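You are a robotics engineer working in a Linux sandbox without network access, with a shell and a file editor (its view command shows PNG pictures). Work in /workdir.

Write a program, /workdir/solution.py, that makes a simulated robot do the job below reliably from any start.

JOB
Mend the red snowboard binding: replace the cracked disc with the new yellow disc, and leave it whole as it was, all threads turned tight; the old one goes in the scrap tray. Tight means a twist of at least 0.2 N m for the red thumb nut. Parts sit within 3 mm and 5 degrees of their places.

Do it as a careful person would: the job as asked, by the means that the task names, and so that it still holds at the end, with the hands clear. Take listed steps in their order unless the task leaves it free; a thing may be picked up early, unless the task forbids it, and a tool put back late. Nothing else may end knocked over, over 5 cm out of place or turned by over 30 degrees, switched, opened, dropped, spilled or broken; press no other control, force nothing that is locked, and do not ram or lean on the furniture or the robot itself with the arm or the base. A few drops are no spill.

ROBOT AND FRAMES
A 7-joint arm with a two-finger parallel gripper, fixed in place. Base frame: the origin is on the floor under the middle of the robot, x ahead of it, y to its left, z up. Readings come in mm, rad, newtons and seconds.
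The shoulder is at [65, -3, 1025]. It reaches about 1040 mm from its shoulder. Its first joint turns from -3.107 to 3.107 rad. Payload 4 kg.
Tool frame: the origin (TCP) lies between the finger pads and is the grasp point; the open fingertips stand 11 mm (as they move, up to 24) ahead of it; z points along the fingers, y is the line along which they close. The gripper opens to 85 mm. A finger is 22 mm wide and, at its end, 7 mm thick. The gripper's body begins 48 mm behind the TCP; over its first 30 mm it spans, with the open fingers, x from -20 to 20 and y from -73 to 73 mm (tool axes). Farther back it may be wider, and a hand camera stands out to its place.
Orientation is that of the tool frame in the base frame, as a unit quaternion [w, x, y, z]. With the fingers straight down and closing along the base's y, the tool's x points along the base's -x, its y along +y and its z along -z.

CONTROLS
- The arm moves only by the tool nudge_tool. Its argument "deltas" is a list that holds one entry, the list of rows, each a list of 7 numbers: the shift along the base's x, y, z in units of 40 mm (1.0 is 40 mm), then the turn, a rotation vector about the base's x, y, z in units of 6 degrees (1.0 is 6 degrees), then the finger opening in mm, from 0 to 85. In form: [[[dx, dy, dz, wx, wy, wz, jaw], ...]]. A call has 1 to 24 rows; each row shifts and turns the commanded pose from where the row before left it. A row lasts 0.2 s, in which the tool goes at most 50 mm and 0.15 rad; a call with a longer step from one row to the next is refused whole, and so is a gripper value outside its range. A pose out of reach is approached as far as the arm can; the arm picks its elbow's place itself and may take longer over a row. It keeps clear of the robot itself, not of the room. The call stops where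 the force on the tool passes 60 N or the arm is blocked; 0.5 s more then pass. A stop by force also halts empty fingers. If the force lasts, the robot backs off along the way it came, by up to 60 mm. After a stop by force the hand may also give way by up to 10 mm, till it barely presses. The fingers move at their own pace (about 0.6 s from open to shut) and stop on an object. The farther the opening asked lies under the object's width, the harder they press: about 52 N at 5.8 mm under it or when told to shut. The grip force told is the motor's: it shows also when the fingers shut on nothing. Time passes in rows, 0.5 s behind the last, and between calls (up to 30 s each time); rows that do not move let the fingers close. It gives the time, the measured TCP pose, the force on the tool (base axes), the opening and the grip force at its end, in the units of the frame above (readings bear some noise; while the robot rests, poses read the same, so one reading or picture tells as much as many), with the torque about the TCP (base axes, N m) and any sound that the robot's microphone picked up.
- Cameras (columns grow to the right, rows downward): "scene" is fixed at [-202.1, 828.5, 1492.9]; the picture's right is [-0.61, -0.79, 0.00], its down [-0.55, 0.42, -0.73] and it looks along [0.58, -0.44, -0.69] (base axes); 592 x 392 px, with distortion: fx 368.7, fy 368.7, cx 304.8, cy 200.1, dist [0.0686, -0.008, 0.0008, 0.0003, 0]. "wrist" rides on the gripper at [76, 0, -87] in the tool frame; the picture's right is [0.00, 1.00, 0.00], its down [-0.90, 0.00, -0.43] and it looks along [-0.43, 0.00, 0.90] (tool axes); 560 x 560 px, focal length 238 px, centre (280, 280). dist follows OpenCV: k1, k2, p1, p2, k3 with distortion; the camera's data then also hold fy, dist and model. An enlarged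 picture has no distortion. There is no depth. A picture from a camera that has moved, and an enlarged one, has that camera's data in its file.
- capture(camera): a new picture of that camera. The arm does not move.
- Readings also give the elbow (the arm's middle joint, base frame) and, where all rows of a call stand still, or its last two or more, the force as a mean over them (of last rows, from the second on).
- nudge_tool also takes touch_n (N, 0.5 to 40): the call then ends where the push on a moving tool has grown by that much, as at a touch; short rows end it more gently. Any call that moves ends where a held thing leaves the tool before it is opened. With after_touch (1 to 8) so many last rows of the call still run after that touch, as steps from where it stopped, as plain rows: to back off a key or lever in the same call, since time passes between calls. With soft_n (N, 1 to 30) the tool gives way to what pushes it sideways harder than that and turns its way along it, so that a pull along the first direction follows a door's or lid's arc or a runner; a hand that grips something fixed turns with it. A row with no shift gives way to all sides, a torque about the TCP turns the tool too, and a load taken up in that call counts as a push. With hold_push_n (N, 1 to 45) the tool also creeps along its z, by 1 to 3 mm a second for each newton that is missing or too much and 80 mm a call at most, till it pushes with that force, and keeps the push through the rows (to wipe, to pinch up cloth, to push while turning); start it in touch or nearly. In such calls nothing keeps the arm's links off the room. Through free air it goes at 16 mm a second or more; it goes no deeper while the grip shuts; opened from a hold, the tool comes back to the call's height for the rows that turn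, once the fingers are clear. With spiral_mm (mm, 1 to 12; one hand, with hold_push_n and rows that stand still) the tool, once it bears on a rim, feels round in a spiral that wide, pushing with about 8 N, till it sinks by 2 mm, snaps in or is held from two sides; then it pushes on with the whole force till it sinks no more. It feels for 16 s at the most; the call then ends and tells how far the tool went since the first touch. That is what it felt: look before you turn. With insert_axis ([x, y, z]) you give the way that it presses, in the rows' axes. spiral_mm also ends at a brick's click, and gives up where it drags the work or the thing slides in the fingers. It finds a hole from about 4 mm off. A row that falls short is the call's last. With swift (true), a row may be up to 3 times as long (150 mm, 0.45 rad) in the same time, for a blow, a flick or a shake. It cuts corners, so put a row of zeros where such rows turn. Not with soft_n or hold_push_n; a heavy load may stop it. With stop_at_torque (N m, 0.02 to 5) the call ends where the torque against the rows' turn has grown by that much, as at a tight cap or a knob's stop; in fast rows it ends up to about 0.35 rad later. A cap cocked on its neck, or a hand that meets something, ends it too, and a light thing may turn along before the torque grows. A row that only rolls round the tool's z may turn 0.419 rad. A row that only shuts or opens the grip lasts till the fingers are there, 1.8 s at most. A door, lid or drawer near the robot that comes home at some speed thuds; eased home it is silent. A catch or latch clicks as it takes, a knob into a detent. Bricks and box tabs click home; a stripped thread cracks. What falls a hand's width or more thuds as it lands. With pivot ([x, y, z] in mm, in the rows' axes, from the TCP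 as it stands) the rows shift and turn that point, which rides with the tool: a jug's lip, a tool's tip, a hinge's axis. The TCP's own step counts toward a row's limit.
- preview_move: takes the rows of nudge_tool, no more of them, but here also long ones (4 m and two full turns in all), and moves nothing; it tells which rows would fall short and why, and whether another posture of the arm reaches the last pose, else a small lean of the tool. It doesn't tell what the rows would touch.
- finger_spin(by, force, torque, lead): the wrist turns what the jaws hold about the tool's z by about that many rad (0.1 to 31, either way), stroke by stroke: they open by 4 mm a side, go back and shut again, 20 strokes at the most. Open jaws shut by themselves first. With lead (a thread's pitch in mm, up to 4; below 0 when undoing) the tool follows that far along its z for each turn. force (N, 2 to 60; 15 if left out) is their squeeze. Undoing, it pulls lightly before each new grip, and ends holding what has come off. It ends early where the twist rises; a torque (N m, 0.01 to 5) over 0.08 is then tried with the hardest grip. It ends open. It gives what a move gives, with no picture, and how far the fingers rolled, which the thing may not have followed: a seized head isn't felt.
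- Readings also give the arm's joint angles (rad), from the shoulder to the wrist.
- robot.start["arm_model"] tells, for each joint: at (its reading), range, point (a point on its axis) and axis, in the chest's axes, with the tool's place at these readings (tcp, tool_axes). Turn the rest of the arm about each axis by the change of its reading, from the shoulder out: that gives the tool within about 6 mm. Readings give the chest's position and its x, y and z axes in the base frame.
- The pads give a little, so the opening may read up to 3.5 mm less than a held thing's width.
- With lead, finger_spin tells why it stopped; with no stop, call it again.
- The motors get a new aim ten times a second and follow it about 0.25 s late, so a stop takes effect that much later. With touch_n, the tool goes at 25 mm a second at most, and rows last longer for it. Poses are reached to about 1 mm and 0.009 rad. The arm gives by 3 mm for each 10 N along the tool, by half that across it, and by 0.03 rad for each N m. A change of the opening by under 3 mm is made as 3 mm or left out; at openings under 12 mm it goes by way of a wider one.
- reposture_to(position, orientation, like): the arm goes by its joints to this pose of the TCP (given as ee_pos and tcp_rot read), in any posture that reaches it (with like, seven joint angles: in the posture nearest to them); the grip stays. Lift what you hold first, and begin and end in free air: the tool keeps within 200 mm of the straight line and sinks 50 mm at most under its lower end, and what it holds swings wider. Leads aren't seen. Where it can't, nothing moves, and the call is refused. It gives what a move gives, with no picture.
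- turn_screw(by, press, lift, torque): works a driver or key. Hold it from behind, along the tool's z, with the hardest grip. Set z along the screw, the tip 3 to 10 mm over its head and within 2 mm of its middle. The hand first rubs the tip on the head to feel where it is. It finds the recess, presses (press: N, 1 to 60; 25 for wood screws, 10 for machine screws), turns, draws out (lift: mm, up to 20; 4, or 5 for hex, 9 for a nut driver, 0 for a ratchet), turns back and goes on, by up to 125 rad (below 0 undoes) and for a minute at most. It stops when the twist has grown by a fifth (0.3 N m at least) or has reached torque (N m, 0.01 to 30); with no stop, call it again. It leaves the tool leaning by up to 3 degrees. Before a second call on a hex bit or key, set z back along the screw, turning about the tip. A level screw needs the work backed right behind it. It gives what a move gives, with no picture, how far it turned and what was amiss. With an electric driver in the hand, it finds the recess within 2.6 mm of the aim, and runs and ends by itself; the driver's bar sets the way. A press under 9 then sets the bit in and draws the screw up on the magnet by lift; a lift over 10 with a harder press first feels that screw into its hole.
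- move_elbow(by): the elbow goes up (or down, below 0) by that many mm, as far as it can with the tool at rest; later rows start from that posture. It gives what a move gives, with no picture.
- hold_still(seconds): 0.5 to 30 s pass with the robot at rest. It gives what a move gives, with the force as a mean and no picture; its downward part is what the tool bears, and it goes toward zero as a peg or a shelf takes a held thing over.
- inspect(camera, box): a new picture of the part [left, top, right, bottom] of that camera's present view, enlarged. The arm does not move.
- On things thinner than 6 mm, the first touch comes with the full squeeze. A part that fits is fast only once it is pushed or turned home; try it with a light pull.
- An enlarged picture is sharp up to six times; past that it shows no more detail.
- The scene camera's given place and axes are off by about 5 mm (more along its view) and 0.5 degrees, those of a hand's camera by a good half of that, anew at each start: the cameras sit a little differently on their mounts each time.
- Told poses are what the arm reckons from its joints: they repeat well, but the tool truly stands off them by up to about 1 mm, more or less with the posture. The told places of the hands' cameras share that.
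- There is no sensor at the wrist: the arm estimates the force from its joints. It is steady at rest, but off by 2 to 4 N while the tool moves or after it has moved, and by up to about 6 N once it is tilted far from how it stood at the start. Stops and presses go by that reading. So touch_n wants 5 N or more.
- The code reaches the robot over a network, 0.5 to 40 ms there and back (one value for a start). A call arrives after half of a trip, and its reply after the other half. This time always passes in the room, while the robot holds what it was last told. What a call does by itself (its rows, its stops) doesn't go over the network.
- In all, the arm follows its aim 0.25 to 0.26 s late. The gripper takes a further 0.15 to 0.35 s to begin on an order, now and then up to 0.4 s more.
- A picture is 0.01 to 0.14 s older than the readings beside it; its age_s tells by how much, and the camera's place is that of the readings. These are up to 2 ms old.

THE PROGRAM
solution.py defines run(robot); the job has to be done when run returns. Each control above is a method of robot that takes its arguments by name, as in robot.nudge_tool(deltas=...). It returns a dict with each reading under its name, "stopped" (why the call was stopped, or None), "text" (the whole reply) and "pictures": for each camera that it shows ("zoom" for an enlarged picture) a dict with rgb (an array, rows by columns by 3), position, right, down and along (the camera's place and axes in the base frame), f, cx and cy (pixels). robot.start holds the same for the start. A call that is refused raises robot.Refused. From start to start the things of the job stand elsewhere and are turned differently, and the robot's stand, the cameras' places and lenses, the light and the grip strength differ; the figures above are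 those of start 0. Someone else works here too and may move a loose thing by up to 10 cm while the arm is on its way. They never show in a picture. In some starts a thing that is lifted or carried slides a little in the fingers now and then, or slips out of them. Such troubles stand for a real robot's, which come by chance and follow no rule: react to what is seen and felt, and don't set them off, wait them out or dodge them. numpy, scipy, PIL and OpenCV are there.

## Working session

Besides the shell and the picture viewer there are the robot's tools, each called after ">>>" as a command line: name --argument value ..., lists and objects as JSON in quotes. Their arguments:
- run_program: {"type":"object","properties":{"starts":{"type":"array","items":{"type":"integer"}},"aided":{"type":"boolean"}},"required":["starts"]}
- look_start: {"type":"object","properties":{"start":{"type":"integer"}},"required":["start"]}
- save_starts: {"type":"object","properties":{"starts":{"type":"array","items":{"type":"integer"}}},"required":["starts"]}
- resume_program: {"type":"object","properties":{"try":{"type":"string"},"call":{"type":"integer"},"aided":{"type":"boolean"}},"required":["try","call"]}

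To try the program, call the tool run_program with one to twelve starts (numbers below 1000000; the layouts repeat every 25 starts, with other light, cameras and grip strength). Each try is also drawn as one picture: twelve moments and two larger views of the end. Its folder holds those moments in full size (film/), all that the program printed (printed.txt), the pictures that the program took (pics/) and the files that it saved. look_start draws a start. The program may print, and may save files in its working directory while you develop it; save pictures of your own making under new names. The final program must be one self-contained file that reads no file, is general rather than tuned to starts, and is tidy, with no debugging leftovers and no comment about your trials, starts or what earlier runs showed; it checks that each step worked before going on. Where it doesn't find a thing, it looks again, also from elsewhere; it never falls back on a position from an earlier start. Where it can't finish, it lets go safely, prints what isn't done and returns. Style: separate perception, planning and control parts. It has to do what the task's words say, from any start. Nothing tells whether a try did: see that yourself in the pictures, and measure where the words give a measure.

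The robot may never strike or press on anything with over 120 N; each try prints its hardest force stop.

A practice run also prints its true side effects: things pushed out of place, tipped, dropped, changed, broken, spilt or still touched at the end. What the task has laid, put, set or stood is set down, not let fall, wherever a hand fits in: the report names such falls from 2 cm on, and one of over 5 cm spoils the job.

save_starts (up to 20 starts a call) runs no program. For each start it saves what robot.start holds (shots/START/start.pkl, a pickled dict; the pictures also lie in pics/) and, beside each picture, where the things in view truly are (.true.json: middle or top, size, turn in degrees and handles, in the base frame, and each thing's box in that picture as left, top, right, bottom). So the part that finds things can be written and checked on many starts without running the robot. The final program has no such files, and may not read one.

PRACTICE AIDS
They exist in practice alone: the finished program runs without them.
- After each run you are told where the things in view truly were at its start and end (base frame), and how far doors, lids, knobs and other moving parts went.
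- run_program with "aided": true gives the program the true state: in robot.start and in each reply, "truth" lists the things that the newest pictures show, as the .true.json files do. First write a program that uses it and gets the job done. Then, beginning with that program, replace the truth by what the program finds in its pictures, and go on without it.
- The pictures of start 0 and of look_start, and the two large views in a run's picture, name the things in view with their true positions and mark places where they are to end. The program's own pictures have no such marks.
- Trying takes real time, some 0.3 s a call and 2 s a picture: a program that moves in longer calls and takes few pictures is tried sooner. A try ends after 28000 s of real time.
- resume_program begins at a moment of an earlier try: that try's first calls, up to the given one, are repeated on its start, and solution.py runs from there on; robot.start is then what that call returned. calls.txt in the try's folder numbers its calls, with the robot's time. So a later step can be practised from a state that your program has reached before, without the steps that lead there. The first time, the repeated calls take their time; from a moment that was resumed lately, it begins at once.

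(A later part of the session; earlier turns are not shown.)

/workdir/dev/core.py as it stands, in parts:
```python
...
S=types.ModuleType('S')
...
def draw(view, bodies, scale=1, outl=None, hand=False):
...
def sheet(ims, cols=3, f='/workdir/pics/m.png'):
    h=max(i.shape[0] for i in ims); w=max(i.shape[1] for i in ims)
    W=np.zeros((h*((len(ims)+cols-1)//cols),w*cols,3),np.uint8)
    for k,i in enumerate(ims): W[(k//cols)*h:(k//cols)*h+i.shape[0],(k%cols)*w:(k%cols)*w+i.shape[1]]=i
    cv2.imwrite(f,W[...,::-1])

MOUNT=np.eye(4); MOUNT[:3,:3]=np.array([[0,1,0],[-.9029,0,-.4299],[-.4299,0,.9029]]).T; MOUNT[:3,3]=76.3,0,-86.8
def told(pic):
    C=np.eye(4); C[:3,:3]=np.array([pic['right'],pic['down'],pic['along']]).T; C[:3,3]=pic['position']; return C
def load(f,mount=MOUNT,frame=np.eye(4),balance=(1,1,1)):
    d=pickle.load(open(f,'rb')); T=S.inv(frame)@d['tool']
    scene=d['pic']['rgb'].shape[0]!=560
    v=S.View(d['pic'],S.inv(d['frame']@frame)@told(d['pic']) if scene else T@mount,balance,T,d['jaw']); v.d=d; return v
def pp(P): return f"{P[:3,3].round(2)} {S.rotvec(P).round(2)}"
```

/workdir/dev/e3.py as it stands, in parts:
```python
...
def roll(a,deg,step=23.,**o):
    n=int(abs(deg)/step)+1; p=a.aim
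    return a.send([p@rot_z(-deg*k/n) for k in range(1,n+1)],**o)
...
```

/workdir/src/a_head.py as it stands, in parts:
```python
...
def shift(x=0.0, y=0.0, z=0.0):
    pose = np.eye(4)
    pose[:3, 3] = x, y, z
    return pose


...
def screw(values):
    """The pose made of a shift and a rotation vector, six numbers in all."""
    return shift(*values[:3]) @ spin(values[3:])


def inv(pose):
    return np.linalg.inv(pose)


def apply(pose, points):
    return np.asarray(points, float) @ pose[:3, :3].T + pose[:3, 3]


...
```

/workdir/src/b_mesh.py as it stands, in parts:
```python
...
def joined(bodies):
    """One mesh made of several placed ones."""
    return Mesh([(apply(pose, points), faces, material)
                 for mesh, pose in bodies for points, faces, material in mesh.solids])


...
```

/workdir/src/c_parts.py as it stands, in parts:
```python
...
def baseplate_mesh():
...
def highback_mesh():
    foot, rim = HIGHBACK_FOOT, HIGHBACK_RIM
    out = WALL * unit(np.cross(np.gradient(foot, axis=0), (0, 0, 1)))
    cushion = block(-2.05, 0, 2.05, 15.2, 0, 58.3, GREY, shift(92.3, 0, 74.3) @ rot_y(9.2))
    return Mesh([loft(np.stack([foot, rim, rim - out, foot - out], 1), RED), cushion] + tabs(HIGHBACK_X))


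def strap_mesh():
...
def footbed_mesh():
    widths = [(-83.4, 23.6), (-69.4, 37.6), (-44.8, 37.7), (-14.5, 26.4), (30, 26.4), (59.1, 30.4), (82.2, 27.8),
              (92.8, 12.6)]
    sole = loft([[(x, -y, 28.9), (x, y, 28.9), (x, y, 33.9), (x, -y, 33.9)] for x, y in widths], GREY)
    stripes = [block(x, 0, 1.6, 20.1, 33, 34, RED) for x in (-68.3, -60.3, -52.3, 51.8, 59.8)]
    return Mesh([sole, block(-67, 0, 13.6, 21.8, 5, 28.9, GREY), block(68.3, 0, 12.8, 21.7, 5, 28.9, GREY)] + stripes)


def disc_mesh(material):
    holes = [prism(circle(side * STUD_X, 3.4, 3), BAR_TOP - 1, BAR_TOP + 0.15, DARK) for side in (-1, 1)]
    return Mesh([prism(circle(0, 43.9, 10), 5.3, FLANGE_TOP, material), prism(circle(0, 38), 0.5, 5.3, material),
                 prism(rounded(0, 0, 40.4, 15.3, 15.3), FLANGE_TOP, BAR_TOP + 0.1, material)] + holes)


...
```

View /workdir/pics/m.png

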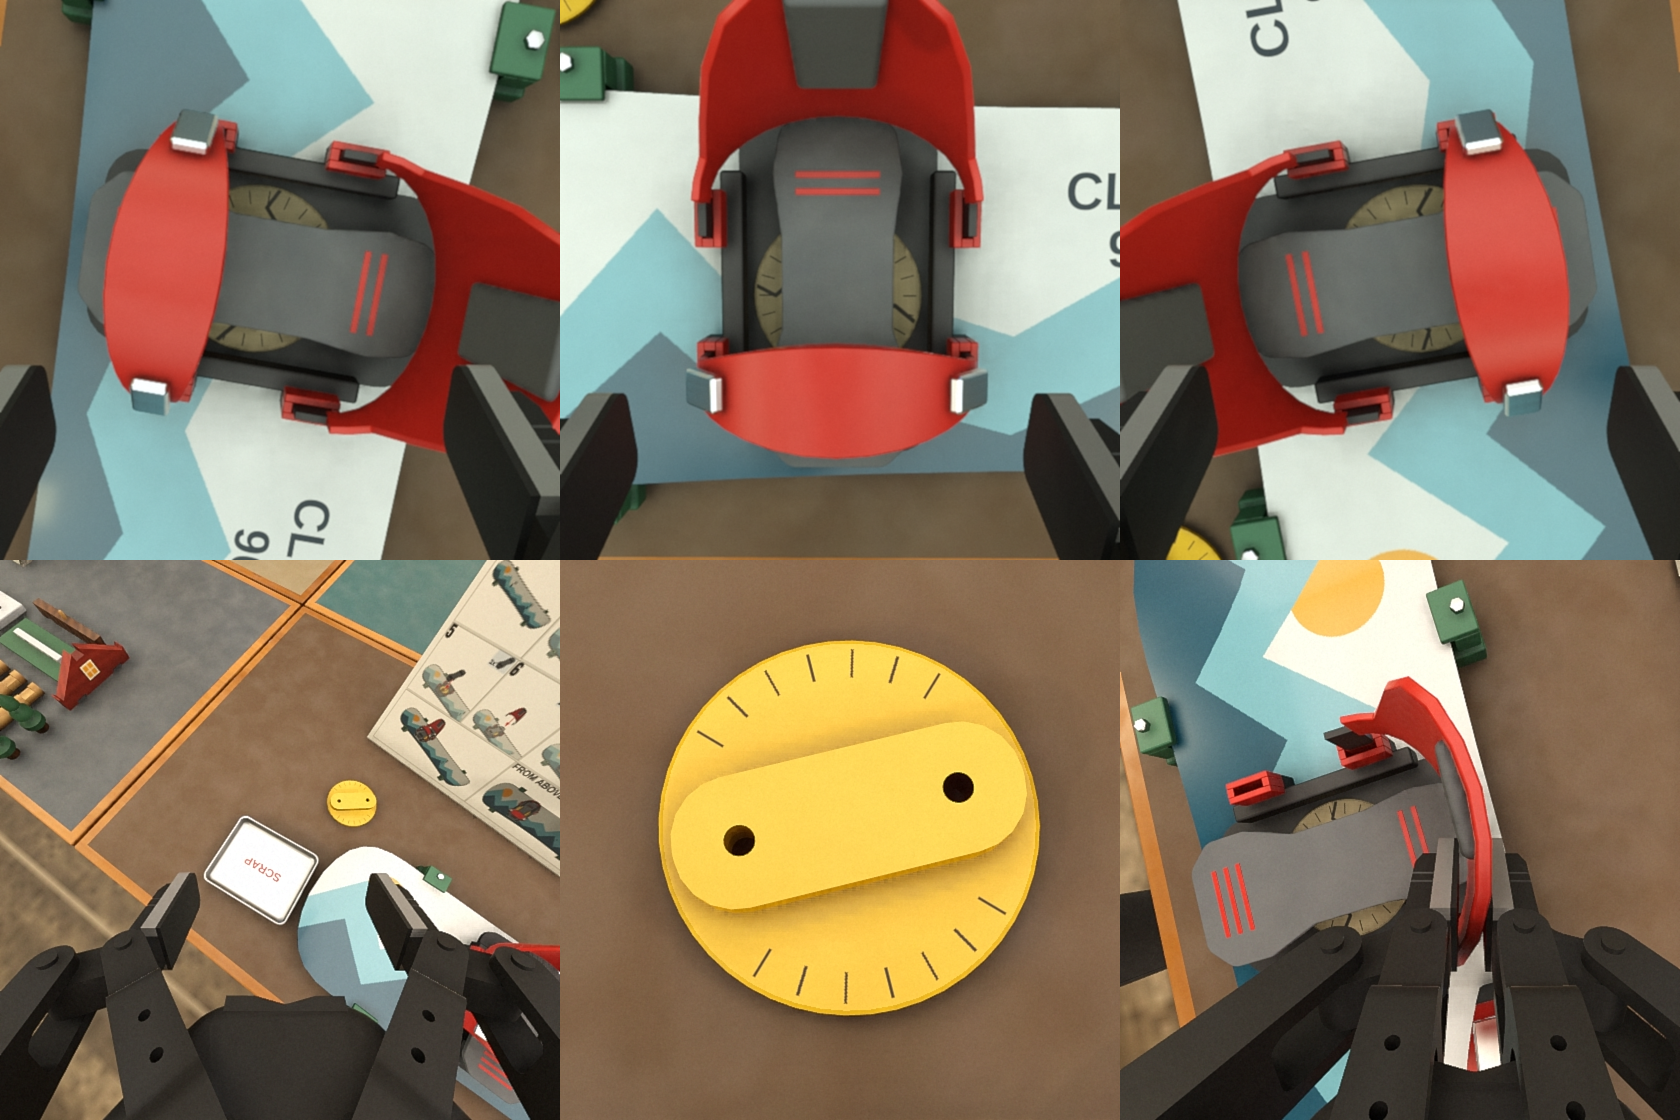

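```bash
cd /workdir; cat > dev/t1.py <<'E'
from core import *
import time
whole=S.joined([(m,S.HOME) for m in (S.baseplate_mesh(),S.highback_mesh(),S.strap_mesh(),S.footbed_mesh(),S.disc_mesh(S.BEIGE))])
rng=np.random.default_rng(0); ims=[]
for k in (0,5,6,11):
    for trial in range(2):
        vs=[load(f'/workdir/runs/016_start{k}/sv{n}.pkl') for n in range(3)]
        P0=S.screw(np.r_[rng.normal(0,4,3),0,0,rng.normal(0,1)])
        t=time.time()
        P,a,M=S.fit(vs,whole,P0,[],[20,20,20,.05,.05,5],12,pivot=S.HOME,camera_spread=[3,3,3,.5,.5,.5])
        print(k,pp(P),round(a,2),'mount',pp(M),round(time.time()-t,1))
    T={x['name']:x for x in vs[0].d['truth']['things']} if isinstance(vs[0].d['truth'],dict) else {x['name']:x for x in vs[0].d['truth']}
    print('   truth',[ (n[:9],S.apply(S.inv(vs[0].d['frame']@P),T[n]['centre']).round(1).tolist()) for n in T if 'centre' in T[n] and ('red' in n or 'crack' in n)])
    if k in (0,6): ims+=[draw(v,[(whole,P)]) for v in vs]
sheet(ims)
E
cd dev; python3 t1.py
```

```text
0 [ 0.07 -0.05 -3.69] [-0.01 -0.02 -0.05] 0.92 mount [ 2.35 -0.61 -0.23] [-0.11 -0.11  0.03] 0.4
0 [ 0.07 -0.05 -3.63] [-0.01 -0.02 -0.04] 0.92 mount [ 2.35 -0.6  -0.29] [-0.11 -0.11  0.02] 0.4
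   truth [('red basep', [4.2, 0.1, 19.6]), ('red-strip', [4.2, 0.0, 23.6]), ('red highb', [67.8, 0.1, 80.6]), ('red strap', [-35.4, 0.0, 60.6]), ('cracked d', [-0.1, 0.0, 12.6])]
5 [ 0.51 -0.19  5.2 ] [-0.   -0.    0.01] 0.91 mount [ 1.46  1.28 -0.31] [-0.13  0.08 -0.26] 0.4
5 [ 0.51 -0.19  5.15] [-0. -0. -0.] 0.91 mount [ 1.47  1.26 -0.26] [-0.13  0.08 -0.26] 0.4
   truth [('red basep', [3.7, 0.2, 10.8]), ('red-strip', [4.4, 0.9, 14.8]), ('red highb', [68.1, 0.9, 71.8]), ('red strap', [-35.2, 0.9, 51.9]), ('cracked d', [0.2, 0.9, 3.8])]
6 [ 1.23 -0.43  1.91] [ 0.   -0.03 -0.21] 0.92 mount [-1.21  1.96  0.49] [-0.36 -0.04  0.02] 0.4
6 [ 1.23 -0.43  1.81] [ 0.   -0.03 -0.22] 0.93 mount [-1.22  1.95  0.59] [-0.36 -0.04  0.03] 0.4
   truth [('red basep', [3.0, 0.4, 14.2]), ('red-strip', [3.0, 0.4, 18.2]), ('red highb', [66.7, 0.7, 75.1]), ('red strap', [-35.8, -0.4, 55.2]), ('cracked d', [-1.2, 0.4, 7.2])]
11 [-0.02 -0.31  7.4 ] [-0.02  0.03 -0.01] 0.93 mount [-0.34  1.03  1.36] [-0.06  0.01  0.04] 0.4
11 [-0.01 -0.31  7.38] [-0.02  0.03 -0.  ] 0.94 mount [-0.36  1.03  1.38] [-0.06  0.01  0.03] 0.4
   truth [('red basep', [4.3, 0.3, 8.6]), ('red-strip', [5.0, 1.0, 12.6]), ('red highb', [68.6, 1.0, 69.7]), ('red strap', [-34.7, 1.0, 49.6]), ('cracked d', [0.7, 1.0, 1.6])]
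```

View /workdir/pics/m.png

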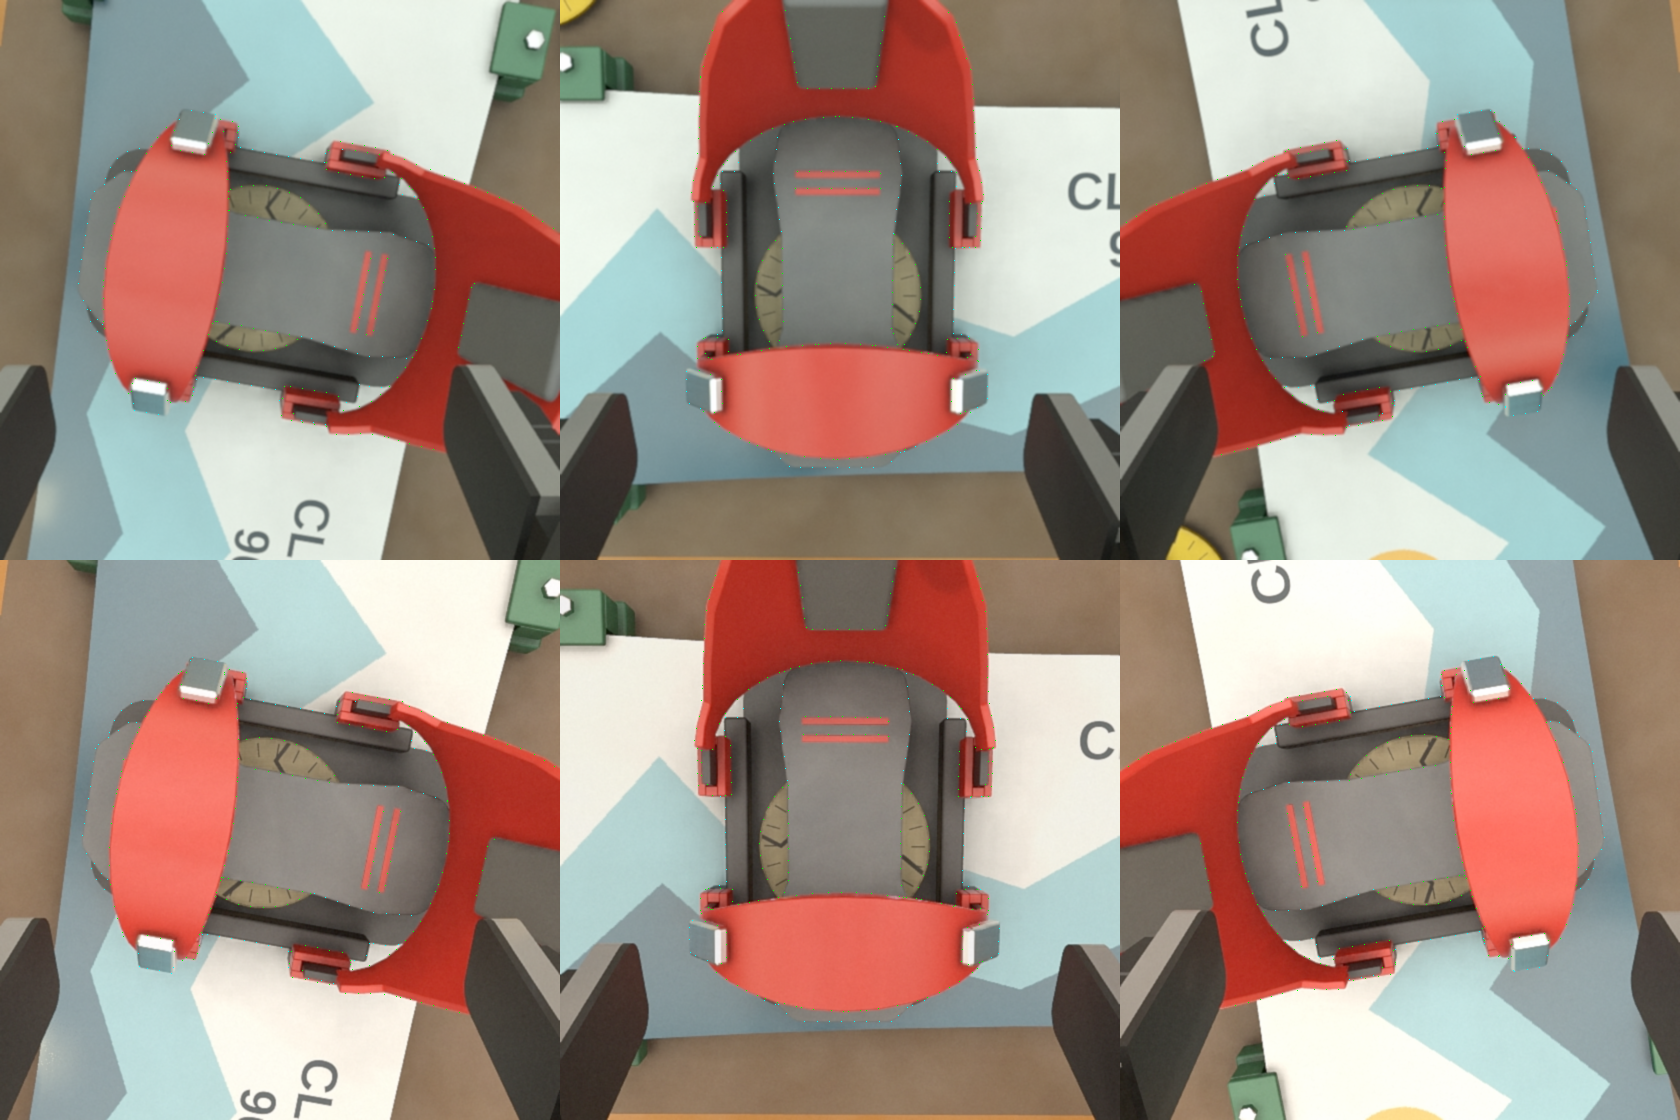

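```bash
cd /workdir/dev; cat > t2.py <<'E'
from core import *
for k in range(13):
    s=pickle.load(open(f'/workdir/shots/{k}/start.pkl','rb')); w=s['pictures']['wrist']; c=s['pictures']['scene']
    T=S.shift(*s['ee_pos']); T[:3,:3]=S.Rotation.from_quat(np.roll(s['tcp_rot'],-1)).as_matrix()
    print(k,{a:w[a] for a in w if a not in('rgb','position','right','down','along')},pp(S.inv(MOUNT)@S.inv(T)@told(w)),c['f'])
for k in (0,5,6,11):
  for n in ('sv0','sv1','sf0'):
    d=pickle.load(open(f'/workdir/runs/016_start{k}/{n}.pkl','rb')); w=d['pic']; print(k,n,{a:w[a] for a in w if a not in('rgb','position','right','down','along')},pp(S.inv(MOUNT)@S.inv(d['frame']@d['tool'])@told(w)))
E
python3 t2.py
```

```text
0 {'f': 237.5, 'cx': 280.0, 'cy': 280.0, 'age_s': 0.042} [ 0.6   0.34 -0.95] [ 0.01  0.07 -0.01] 368.7
1 {'f': 237.5, 'cx': 280.0, 'cy': 280.0, 'age_s': 0.015} [ 0.6   1.1  -0.69] [ 0.06 -0.    0.12] 324.4
2 {'f': 237.5, 'cx': 280.0, 'cy': 280.0, 'age_s': 0.026} [-0.05  0.12 -0.94] [-0.04  0.06  0.06] 524.5
3 {'f': 237.5, 'cx': 280.0, 'cy': 280.0, 'age_s': 0.05} [-0.5  -0.01 -0.51] [ 0.04 -0.02 -0.01] 524.5
4 {'f': 237.5, 'cx': 280.0, 'cy': 280.0, 'age_s': 0.037} [-0.7   0.75 -0.64] [-0.03  0.02 -0.01] 524.5
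5 {'f': 237.5, 'cx': 280.0, 'cy': 280.0, 'age_s': 0.016} [ 0.4   0.34 -1.23] [ 0.08  0.03 -0.02] 372.6
6 {'f': 237.5, 'cx': 280.0, 'cy': 280.0, 'age_s': 0.101} [-0.25  0.89 -0.47] [ 0.01  0.03 -0.01] 384.5
7 {'f': 237.5, 'cx': 280.0, 'cy': 280.0, 'age_s': 0.035} [ 0.5   0.39 -0.59] [-0.08  0.08  0.  ] 354.5
8 {'f': 237.5, 'cx': 280.0, 'cy': 280.0, 'age_s': 0.04} [ 0.92  0.11 -1.11] [-0.11  0.04  0.04] 310.0
9 {'f': 237.5, 'cx': 280.0, 'cy': 280.0, 'age_s': 0.043} [ 0.4   0.48 -0.71] [-0.12  0.01  0.05] 369.7
10 {'f': 237.5, 'cx': 280.0, 'cy': 280.0, 'age_s': 0.035} [-0.45 -0.33 -0.93] [-0.04  0.04 -0.05] 319.7
11 {'f': 237.5, 'cx': 280.0, 'cy': 280.0, 'age_s': 0.044} [-0.28  0.11 -1.39] [-0.07  0.06  0.03] 524.5
12 {'f': 237.5, 'cx': 280.0, 'cy': 280.0, 'age_s': 0.113} [ 0.57  0.26 -0.26] [-0.12 -0.04 -0.02] 406.0
0 sv0 {'f': 580.8, 'cx': 259.2, 'cy': 275.1, 'age_s': 0.03} [ 0.64 -0.15 -1.41] [ 0.12 -0.01 -0.03]
0 sv1 {'f': 578.3, 'cx': 280.0, 'cy': 303.1, 'age_s': 0.034} [-0.65 -0.46 -1.5 ] [ 0.02 -0.1  -0.01]
0 sf0 {'f': 237.5, 'cx': 280.0, 'cy': 280.0, 'age_s': 0.027} [ 0.64 -0.14 -1.51] [ 0.11 -0.01 -0.03]
5 sv0 {'f': 583.4, 'cx': 260.4, 'cy': 275.1, 'age_s': 0.045} [-0.11 -0.52 -1.12] [ 0.09  0.08 -0.03]
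5 sv1 {'f': 580.8, 'cx': 283.7, 'cy': 300.8, 'age_s': 0.014} [-0.73 -0.1  -1.05] [-0.13 -0.07 -0.05]
5 sf0 {'f': 237.5, 'cx': 280.0, 'cy': 280.0, 'age_s': 0.041} [-0.11 -0.51 -1.22] [ 0.09  0.08 -0.03]
6 sv0 {'f': 583.4, 'cx': 255.4, 'cy': 277.5, 'age_s': 0.113} [ 0.14  0.62 -0.94] [0.03 0.04 0.02]
6 sv1 {'f': 580.8, 'cx': 283.7, 'cy': 303.2, 'age_s': 0.118} [ 0.25 -0.15 -0.72] [ 0.03 -0.09 -0.07]
6 sf0 {'f': 237.5, 'cx': 280.0, 'cy': 280.0, 'age_s': 0.119} [ 0.14  0.63 -1.04] [0.03 0.05 0.02]
11 sv0 {'f': 580.8, 'cx': 258.0, 'cy': 278.8, 'age_s': 0.049} [-0.64 -0.22 -1.03] [-0.02  0.12  0.09]
11 sv1 {'f': 580.8, 'cx': 283.7, 'cy': 300.8, 'age_s': 0.044} [-0.24  0.51 -0.97] [0.03 0.02 0.09]
11 sf0 {'f': 237.5, 'cx': 280.0, 'cy': 280.0, 'age_s': 0.022} [-0.64 -0.21 -1.13] [-0.02  0.12  0.09]
```

```bash
cd /workdir/dev; cat > t1.py <<'E'
from core import *
import time
B,H,St,F,D=S.baseplate_mesh(),S.highback_mesh(),S.strap_mesh(),S.footbed_mesh(),S.disc_mesh(S.BEIGE)
whole=S.joined([(m,S.HOME) for m in (B,H,St,F,D)]); low=S.joined([(m,S.HOME) for m in (B,F,D)])
rng=np.random.default_rng(0); ims=[]
for k in (0,5,6,11):
    vs=[load(f'/workdir/runs/016_start{k}/sv{n}.pkl') for n in range(3)]
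    P,a,M=S.fit(vs,whole,S.HOME,[],[20,20,.01,.05,.05,5],12,pivot=S.HOME,camera_spread=[3,3,10,.5,.5,.5])
    print(k,pp(P),round(a,2),'mount',pp(M))
    for n in ('strap_heldz','hb_heldz'):
        v=load(f'/workdir/runs/016_start{k}/{n}.pkl',MOUNT@M,P)
        oth=[(St,S.shift(0,0,35)),(H,S.HOME)] if n[0]=='s' else [(H,S.shift(0,0,20))]
        Q,a,_=S.fit([v],low,S.HOME,oth,[5,5,5,.05,.05,2],5,pivot=S.HOME); print('    ',n,'base',pp(Q),round(a,2))
        R,a,_=S.fit([v],*oth[0],[(low,Q)]+oth[1:],[5,5,5,3,3,3],6); print('       held',pp(R),round(a,2))
        if k in (0,5,11): ims.append(draw(v,[(low,Q),(oth[0][0],R)]+oth[1:],hand=True))
sheet(ims)
E
python3 t1.py; grep -h -A3 "highback pulled" ../runs/016_start*/printed.txt | cut -c1-150
```

```text
0 [ 0.07 -0.06 -0.  ] [-0.01 -0.02 -0.05] 0.92 mount [ 2.36 -0.28 -3.91] [-0.11 -0.11  0.03]
     strap_heldz base [-0.01  0.41  0.14] [0.01 0.   0.01] 0.81
       held [-0.37 -0.23 34.96] [-1.12  0.06  0.11] 0.77
     hb_heldz base [-0.3   0.47 -0.09] [-0.    0.   -0.07] 0.94
       held [-0.23  1.6  19.53] [ 0.42 -0.03 -0.31] 0.9
5 [ 0.52 -0.19  0.  ] [-0.   -0.    0.02] 0.91 mount [1.48 0.81 4.86] [-0.13  0.08 -0.27]
     strap_heldz base [-0.09  0.1  -0.13] [ 0.  0. -0.] 0.84
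       held [-0.33 -1.17 34.87] [-1.5  -0.09  0.03] 0.74
     hb_heldz base [-0.27  0.08 -0.48] [-0.   -0.01 -0.05] 0.92
       held [ 4.59  6.38 13.35] [ 0.69 -2.11 -3.47] 0.36
6 [ 1.23 -0.43 -0.  ] [ 0.   -0.03 -0.22] 0.92 mount [-1.21  1.8   2.4 ] [-0.36 -0.04  0.03]
     strap_heldz base [-0.36 -0.54 -1.58] [-0.    0.   -0.07] 0.91
       held [-0.66 -1.86 34.02] [-1.6  -0.35 -0.06] 0.74
     hb_heldz base [-0.16  0.14 -0.06] [-0.   -0.   -0.02] 0.93
       held [-0.76  3.37 17.44] [-0.41  0.13 -1.89] 0.92
11 [-0.03 -0.33  0.  ] [-0.02  0.03 -0.  ] 0.94 mount [-0.38  0.39  8.73] [-0.06  0.01  0.04]
     strap_heldz base [-0.01  0.61 -0.11] [ 0.   -0.   -0.03] 0.86
       held [ 0.28 -1.36 34.6 ] [-1.73 -0.1  -0.01] 0.72
     hb_heldz base [ 0.23  0.4  -0.51] [-0.   -0.    0.01] 0.95
       held [-1.57  1.5  21.16] [-0.31  0.78 -0.09] 0.89
[51] highback pulled p=[ 88.6 -37.1 130.7] l=[23.7 -4.8] f=62.0 F=[-0.4 -0.1 -0.6] T=[-0.04, -0.08, -0.05] w=6.1 g=50.3 heard: pop
    T red highback [67.9 -0.  98. ] yaw -45.0 tilt 0 [810.0, 929.0]
[59] highback down p=[ -64.3 -196.4   81.5] l=[23.7 -4.8] f=61.8 F=[-1.6 -0.3  1.5] T=[-0.08, -0.21, -0.01] w=5.8 g=50.3 stopped in row 4: the force o
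[71] footbed shut p=[10.2  0.3 37.2] l=[-0.2 -0.2] f=0.2 F=[-0.6 -0.6  1.7] T=[0.12, -0.01, 0.14] w=53.6 g=51.9 
--
[59] highback pulled p=[ 89.7 -33.4 131.5] l=[23.1 -1.5] f=66.5 F=[ 0.4  1.3 -0.8] T=[-0.16, 0.18, 0.02] w=7.2 g=46.8 heard: pop
    T red highback [67.9  1.4 98. ] yaw -45.0 tilt 1 [810.0, 930.0]
[65] touch p=[ 90.9 -35.  113.3] l=[23.5 -1.9] f=66.5 F=[-1.4  0.7  5.4] T=[-0.01, -0.11, 0.24] w=7.2 g=46.7 
[68] press p=[ 90.9 -35.3 111.9] l=[23.6 -2.3] f=66.9 F=[-10.7  -1.8  33.8] T=[-0.02, 0.37, 0.16] w=7.5 g=46.5 heard: snap
--
[72] highback pulled p=[ 90.6 -34.9 112.3] l=[23.3 -1.1] f=66.2 F=[ -0.2   1.2 -11.2] T=[-0.17, -0.41, 0.02] w=7.5 g=46.6 
[76] touch p=[ 90.4 -35.  112.3] l=[23.  -1.7] f=66.5 F=[-1.6 -1.6  3.1] T=[-0.47, 0.24, 0.38] w=7.2 g=46.9 stops so far: 1
[78] press p=[ 90.4 -35.1 112.1] l=[23.6 -2.4] f=66.9 F=[-13.8  -3.2  32.6] T=[-0.25, 0.49, 0.38] w=7.2 g=46.6 stops so far: 1
    T red highback [68.6  0.7 77. ] yaw -45.0 tilt 0 [790.0, 909.0]
--
[59] highback pulled p=[ 85.9 -41.4 120.5] l=[15.5 -5.2] f=51.9 F=[-0.1 -0.9  0.3] T=[0.01, -0.08, 0.05] w=6.0 g=58.9 heard: pop
    T red highback [72.8  0.7 97. ] yaw -49.0 tilt 2 [808.0, 930.0]
[64] touch p=[ 85.3 -40.7 116.7] l=[16.1 -5.1] f=51.9 F=[-2.1 -2.1  1.6] T=[0.4, -0.24, -0.06] w=6.0 g=59.2 stopped in row 4: the force on the tool ch
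[73] spiral p=[ 82.7 -35.4 100.4] l=[16.3 -4.4] f=52.7 F=[-1.5  0.1  2.5] T=[0.02, -0.16, -0.03] w=6.0 g=58.8 the tool went since the first touch: [-6
--
[79] highback pulled p=[ 83.4 -40.4 118.8] l=[15.  -5.1] f=53.4 F=[-0.1 -0.1  1.5] T=[-0.23, 0.03, -0.07] w=6.0 g=58.8 
[83] touch p=[ 85.4 -40.6 116.2] l=[15.7 -5. ] f=53.2 F=[-0.3 -0.1  2.6] T=[-0.08, 0.01, -0.02] w=6.0 g=59.2 stopped in row 4: the force on the tool c
[91] spiral p=[ 89.7 -40.6 110.3] l=[15.3 -2.2] f=53.9 F=[-0.1 -1.   0.6] T=[0.06, 0.01, 0.04] w=6.0 g=58.5 the tool went since the first touch: [3.1,
[93] press p=[ 91.9 -41.1 108.9] l=[15.2 -1.1] f=54.0 F=[-0.5 -2.2 32.1] T=[-0.18, 1.52, 0.2] w=6.0 g=59.0 
--
[62] highback pulled p=[ 92.3 -29.  131.9] l=[30.3 -2.5] f=70.6 F=[-0.6 -0.5 -0.8] T=[-0.15, -0.15, -0.02] w=8.8 g=50.9 out of reach, approached as fa
    T red highback [67.9  1.4 95. ] yaw -47.0 tilt 0 [807.0, 927.0]
[68] touch p=[ 92.1 -28.4 131.2] l=[30.5 -2.5] f=70.6 F=[-1.1  2.2  1.3] T=[-0.3, 0.01, 0.24] w=8.8 g=50.7 stopped in row 4: the force on the tool cha
[73] spiral p=[ 99.1 -28.2 112.9] l=[30.6 -4.4] f=67.2 F=[-0.7  0.8  1.5] T=[0.18, -0.13, -0.06] w=8.3 g=51.1 out of reach, approached as far as the a
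--
[78] highback pulled p=[100.2 -29.3 115.7] l=[31. -4.] f=67.9 F=[1.6 3.4 0.3] T=[0.1, 0.11, -0.05] w=8.3 g=51.3 
[83] touch p=[ 94.5 -29.5 116.5] l=[30.  -3.8] f=68.1 F=[-2.7  1.3 -1.1] T=[-0.09, -0.3, -0.15] w=8.3 g=50.5 stopped in row 6: the force on the tool c
[85] press p=[ 97.2 -28.3 115.1] l=[29.6 -3.9] f=68.5 F=[ 5.2  1.9 27.7] T=[-0.74, 0.64, -0.02] w=8.3 g=50.6 
    T red highback [75.   7.1 82. ] yaw -48.0 tilt 4 [790.0, 919.0]
```

View /workdir/pics/m.png

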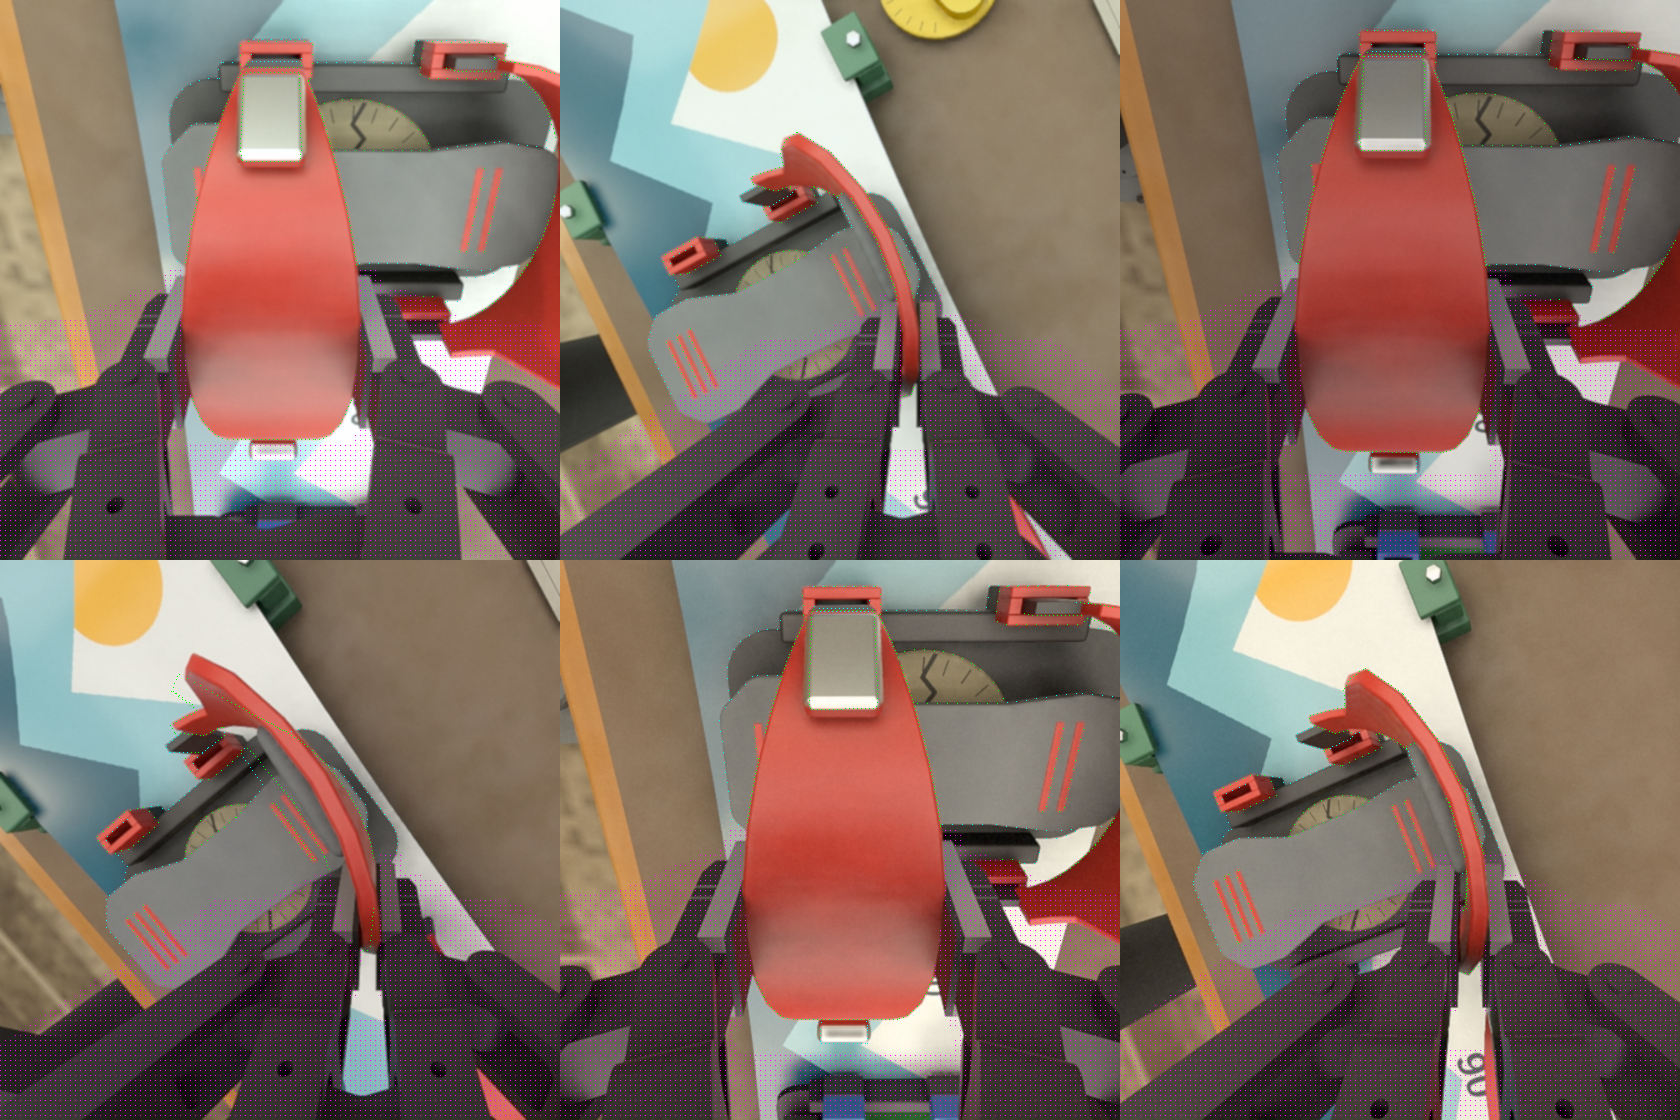

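```bash
cd /workdir; grep -h -B1 "finger_spin" runs/*/calls.txt | cut -c1-160 | head -30; grep -h -A4 fspin runs/016_start0/printed.txt | cut -c1-330; sed -n '/nut shut/,$p' runs/015_start12/printed.txt | cut -c1-150 | head -24;  sed -n '/nut over/,$p' runs/015_start12/printed.txt | cut -c1-150 | head -30
```

```text
187 201.5 s capture
188 270.2 s finger_spin
--
191 270.2 s capture
192 338.6 s finger_spin
--
187 201.5 s capture
188 270.2 s finger_spin
--
191 270.2 s capture
192 338.6 s finger_spin
--
195 338.7 s capture
196 409.4 s finger_spin
--
214 421.1 s nudge_tool
215 485.9 s finger_spin
--
217 486.0 s capture
218 556.1 s finger_spin
--
187 201.5 s capture
188 270.2 s finger_spin
--
191 270.2 s capture
192 338.6 s finger_spin
--
195 338.7 s capture
196 409.4 s finger_spin
--
[125] fspin p=[-24.7   0.1  42.9] l=[0.1 0.2] f=5.3 F=[-0.4 -0.8  0.2] T=[0.15, -0.05, -0.1] w=37.4 g=0.1 fingers rolled: 2.967 | strokes: 4 | stopped: the twist at the wrist rose to the torque asked for
6, -0.093, 1.63, 0.082, 0.803, 0.082]
elbow: [279.2, 167.0, 1343.0]
chest position: [0.0, 0.4, 1024.9]
chest axes: [[1.0, 0.0, 0.0], [0.0, 1.0, 0.0], [0.0, 0.0, 1.0]]
[79] nut shut p=[25.5 -0.3 43. ] l=[0.  0.1] f=-160.0 F=[ 0.8 -1.1  0.7] T=[-0.31, -0.01, 0.08] w=24.0 g=71.8 
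[84]  stroke 0 p=[25.3 -0.4 43.8] l=[ 0.  -0.2] f=147.3 F=[-0.4 -1.5 -1.9] T=[-0.18, 0.04, -0.03] w=24.0 g=71.8 
[96]  stroke 1 p=[26.1 -0.9 44.6] l=[-0.1 -0.1] f=140.7 F=[-0.5 -2.5 -2.3] T=[-0.04, -0.01, 0.03] w=24.9 g=71.8 
[108]  stroke 2 p=[25.6 -0.3 46.1] l=[-0.1 -0.3] f=140.0 F=[ 0.5 -1.6 -1.2] T=[-0.28, -0.1, 0.02] w=24.0 g=72.2 
[120]  stroke 3 p=[25.3 -0.1 46.9] l=[0. 0.] f=141.4 F=[-0.5  0.5 -1.1] T=[-0.06, 0.04, 0.0] w=24.9 g=72.1 
[133]  stroke 4 p=[25.3 -0.4 47.1] l=[ 0.  -0.2] f=141.9 F=[-1.5 -2.2 -2.2] T=[-0.13, -0.17, 0.15] w=24.0 g=72.0 
[134]   test p=[25.3 -0.4 47.1] l=[0. 0.] f=141.8 F=[ 1.1 -2.  -7.7] T=[-0.16, -0.21, 0.12] w=24.0 g=71.6 
[146]  stroke 5 p=[25.5 -0.6 49.3] l=[ 0.2 -0.2] f=142.9 F=[-0.4 -1.5 -1.6] T=[-0.12, -0.19, -0.08] w=24.9 g=71.6 
[147]   test p=[25.5 -0.6 49.3] l=[0.2 0. ] f=142.7 F=[ 2.  -1.4 -7.2] T=[-0.12, -0.11, -0.11] w=24.9 g=71.8 
[159]  stroke 6 p=[25.7 -0.4 50.3] l=[-0.1 -0.2] f=140.5 F=[-0.2 -2.8 -2. ] T=[0.03, -0.17, 0.17] w=24.0 g=71.6 
[160]   test p=[25.7 -0.3 50.3] l=[-0.2 -0. ] f=140.4 F=[ 2.3 -2.3 -7.5] T=[-0.02, -0.16, 0.15] w=24.0 g=71.7 
[174]  stroke 7 p=[26.   0.4 52.3] l=[ 0.3 -0.2] f=139.8 F=[ 0.1  0.3 -0.6] T=[-0.01, 0.01, 0.1] w=24.9 g=72.1 
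[175]   test p=[25.3 -0.4 54.4] l=[ 0.3 -0.1] f=139.6 F=[ 0.4  0.8 -0.4] T=[-0.2, 0.01, 0.0] w=24.9 g=71.2 
[190]  stroke 8 p=[24.5  0.8 52. ] l=[0.2 0. ] f=139.9 F=[-3.2  0.4  1.2] T=[-0.06, 0.08, -0.31] w=24.9 g=71.6 
[191]   test p=[24.6  0.6 53.8] l=[0.2 0.1] f=140.0 F=[-4.3  0.5 -0.8] T=[0.03, -0.1, 0.0] w=24.9 g=71.3 
    T red thumb nut [25.5  1.4 53. ] yaw -17.0 tilt 0 [820.0, 830.0]
[208] nut down p=[   5.  -113.6   28.6] l=[-0.3 -0. ] f=-0.1 F=[-0.6  0.8  0.3] T=[-0.11, -0.04, 0.06] w=24.3 g=71.8 stopped in row 5: the force on th
[222] nut shut p=[-25.1  -0.5  43.2] l=[-0.3 -0.2] f=-159.7 F=[-0.1  0.2 -0.3] T=[-0.08, -0.23, -0.09] w=24.0 g=71.5 
[228]  stroke 0 p=[-25.    0.2  44. ] l=[0.  0.2] f=134.5 F=[ 0.7  0.8 -0.5] T=[-0.01, 0.03, 0.03] w=24.0 g=71.7 
[239]  stroke 1 p=[-24.6  -0.3  44.9] l=[-0.2  0. ] f=133.5 F=[-0.6 -0.1 -1.7] T=[0.03, -0.07, -0.03] w=24.0 g=71.8 
[250]  stroke 2 p=[-24.5  -0.4  45.8] l=[-0.3 -0. ] f=137.7 F=[-0.9  0.5 -0.6] T=[-0.22, -0.05, 0.03] w=24.0 g=71.9 
[261]  stroke 3 p=[-24.7  -0.2  46.8] l=[-0.2  0.2] f=139.5 F=[-1.2 -0.2 -1.1] T=[-0.01, -0.02, 0.0] w=24.3 g=71.3 
[272]  stroke 4 p=[-24.5  -0.3  47.9] l=[-0.3  0.3] f=138.8 F=[-1.1  0.6 -2.3] T=[-0.11, -0.12, 0.04] w=24.9 g=72.2 
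[273]   test p=[-24.4  -0.4  47.9] l=[-0.3  0.4] f=138.6 F=[  1.4   1.  -10.6] T=[-0.02, -0.12, 0.06] w=24.9 g=71.8 
[407] nut over p=[26.  -0.4 55.3] l=[-0.1 -0.1] f=160.0 F=[-1.  -0.4 -0.5] T=[0.08, -0.12, 0.05] w=24.0 g=71.3 
[408] nut touch p=[25.5 -0.4 49.1] l=[-0.1 -0.1] f=160.0 F=[-0.7 -0.8  0.2] T=[0.0, -0.01, -0.01] w=24.0 g=71.5 stopped in row 4: the force on the too
    T red thumb nut [25.5 -0.  28. ] yaw -87.0 tilt 0 [795.0, 805.0]
[414]  stroke 0 p=[25.4 -0.4 48.3] l=[-0.1 -0.1] f=-128.7 F=[-0.3 -0.   0.1] T=[-0.04, 0.08, -0.05] w=24.0 g=71.9 
    T red thumb nut [25.5 -0.  27. ] yaw -13.0 tilt 0 [794.0, 804.0]
[426]  stroke 1 p=[25.7 -0.2 47.6] l=[ 0.1 -0.1] f=-129.3 F=[-0.8 -0.1  0.6] T=[0.06, -0.03, 0.14] w=24.9 g=71.4 
    T red thumb nut [25.5 -0.  26. ] yaw 76.0 tilt 0 [793.0, 803.0]
[438]  stroke 2 p=[25.4 -0.6 45.9] l=[ 0.1 -0.1] f=-129.4 F=[-1.1 -0.2  0.4] T=[-0.14, -0.08, 0.0] w=23.7 g=71.4 
    T red thumb nut [25.5 -0.  26. ] yaw 167.0 tilt 0 [793.0, 803.0]
[449]  stroke 3 p=[25.5 -0.3 45.2] l=[ 0.  -0.2] f=-126.4 F=[-1.2 -1.3  0.2] T=[0.13, -0.07, -0.06] w=24.9 g=72.1 
    T red thumb nut [25.5 -0.  25. ] yaw -98.0 tilt 0 [792.0, 802.0]
[465]  stroke 4 p=[25.5 -0.4 44.4] l=[-0.1 -0.2] f=-125.5 F=[ 0.4  0.4 -1.1] T=[-0.16, -0.06, -0.25] w=24.0 g=71.6 
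    T red thumb nut [25.5 -0.  24. ] yaw -7.0 tilt 0 [791.0, 801.0]
[484]  stroke 5 p=[25.5 -0.7 43. ] l=[-0.   0.2] f=-123.6 F=[ 0.9 -1.6  0.1] T=[0.06, 0.05, -0.04] w=24.9 g=71.5 
    T red thumb nut [25.5 -0.  23. ] yaw 50.0 tilt 0 [790.0, 800.0]
[503]  stroke 6 p=[25.5 -0.4 42.5] l=[ 0.  -0.3] f=-123.2 F=[-0.1 -0.1 -0.5] T=[-0.13, -0.18, -0.1] w=24.0 g=71.6 
    T red thumb nut [25.5 -0.  22. ] yaw 103.0 tilt 0 [789.0, 799.0]
[515]  stroke 7 p=[25.6 -0.6 41.8] l=[-0.3 -0. ] f=117.8 F=[ 1.3 -0.1 -0.5] T=[0.04, 0.21, 0.06] w=24.9 g=71.5 stopped in row 10: the torque grew by t
    T red thumb nut [25.5 -0.  22. ] yaw 38.0 tilt 0 [789.0, 799.0]
[516]   more p=[25.6 -0.6 41.8] l=[-0.3 -0. ] f=115.9 F=[ 1.3 -0.4 -1.5] T=[0.01, 0.19, 0.07] w=24.9 g=71.5 
[516]   more p=[25.6 -0.6 41.8] l=[-0.3 -0. ] f=113.7 F=[ 0.7 -1.  -1.6] T=[-0.04, 0.16, -0.02] w=24.9 g=71.6 
[517]   more p=[25.6 -0.6 41.8] l=[-0.3 -0. ] f=111.9 F=[ 0.2 -0.9 -1.7] T=[0.06, 0.11, -0.08] w=24.9 g=71.8 
[529] nut shut p=[   5.7 -174.5   26.1] l=[0. 0.] f=0.3 F=[ 1.1 -0.6 -0.8] T=[0.23, 0.06, 0.04] w=23.7 g=71.4 
[538] nut over p=[-24.7  -0.5  55.2] l=[-0.1 -0.2] f=160.1 F=[-0.8 -0.9 -0.7] T=[0.18, -0.12, 0.03] w=23.7 g=71.6 
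[539] nut touch p=[-24.5  -0.4  48.6] l=[-0.4 -0.4] f=160.0 F=[-0.8 -1.   0.1] T=[0.08, -0.16, 0.01] w=23.7 g=71.7 stopped in row 5: the force on the 
    T red thumb nut [25.5 -0.  22. ] yaw 32.0 tilt 0 [789.0, 799.0]
[544]  stroke 0 p=[-24.3  -0.   47.9] l=[-0.5  0.3] f=-115.2 F=[ 0.6 -2.3 -1.8] T=[0.47, 0.2, -0.02] w=23.7 g=72.1 
    T red thumb nut [25.5 -0.  22. ] yaw 32.0 tilt 0 [789.0, 799.0]
[557]  stroke 1 p=[-24.3  -0.   47. ] l=[-0.5  0.2] f=-119.5 F=[ 0.1 -0.9 -0.3] T=[0.18, -0.08, 0.01] w=23.7 g=72.0 
    T red thumb nut [25.5 -0.  22. ] yaw 32.0 tilt 0 [789.0, 799.0]
```

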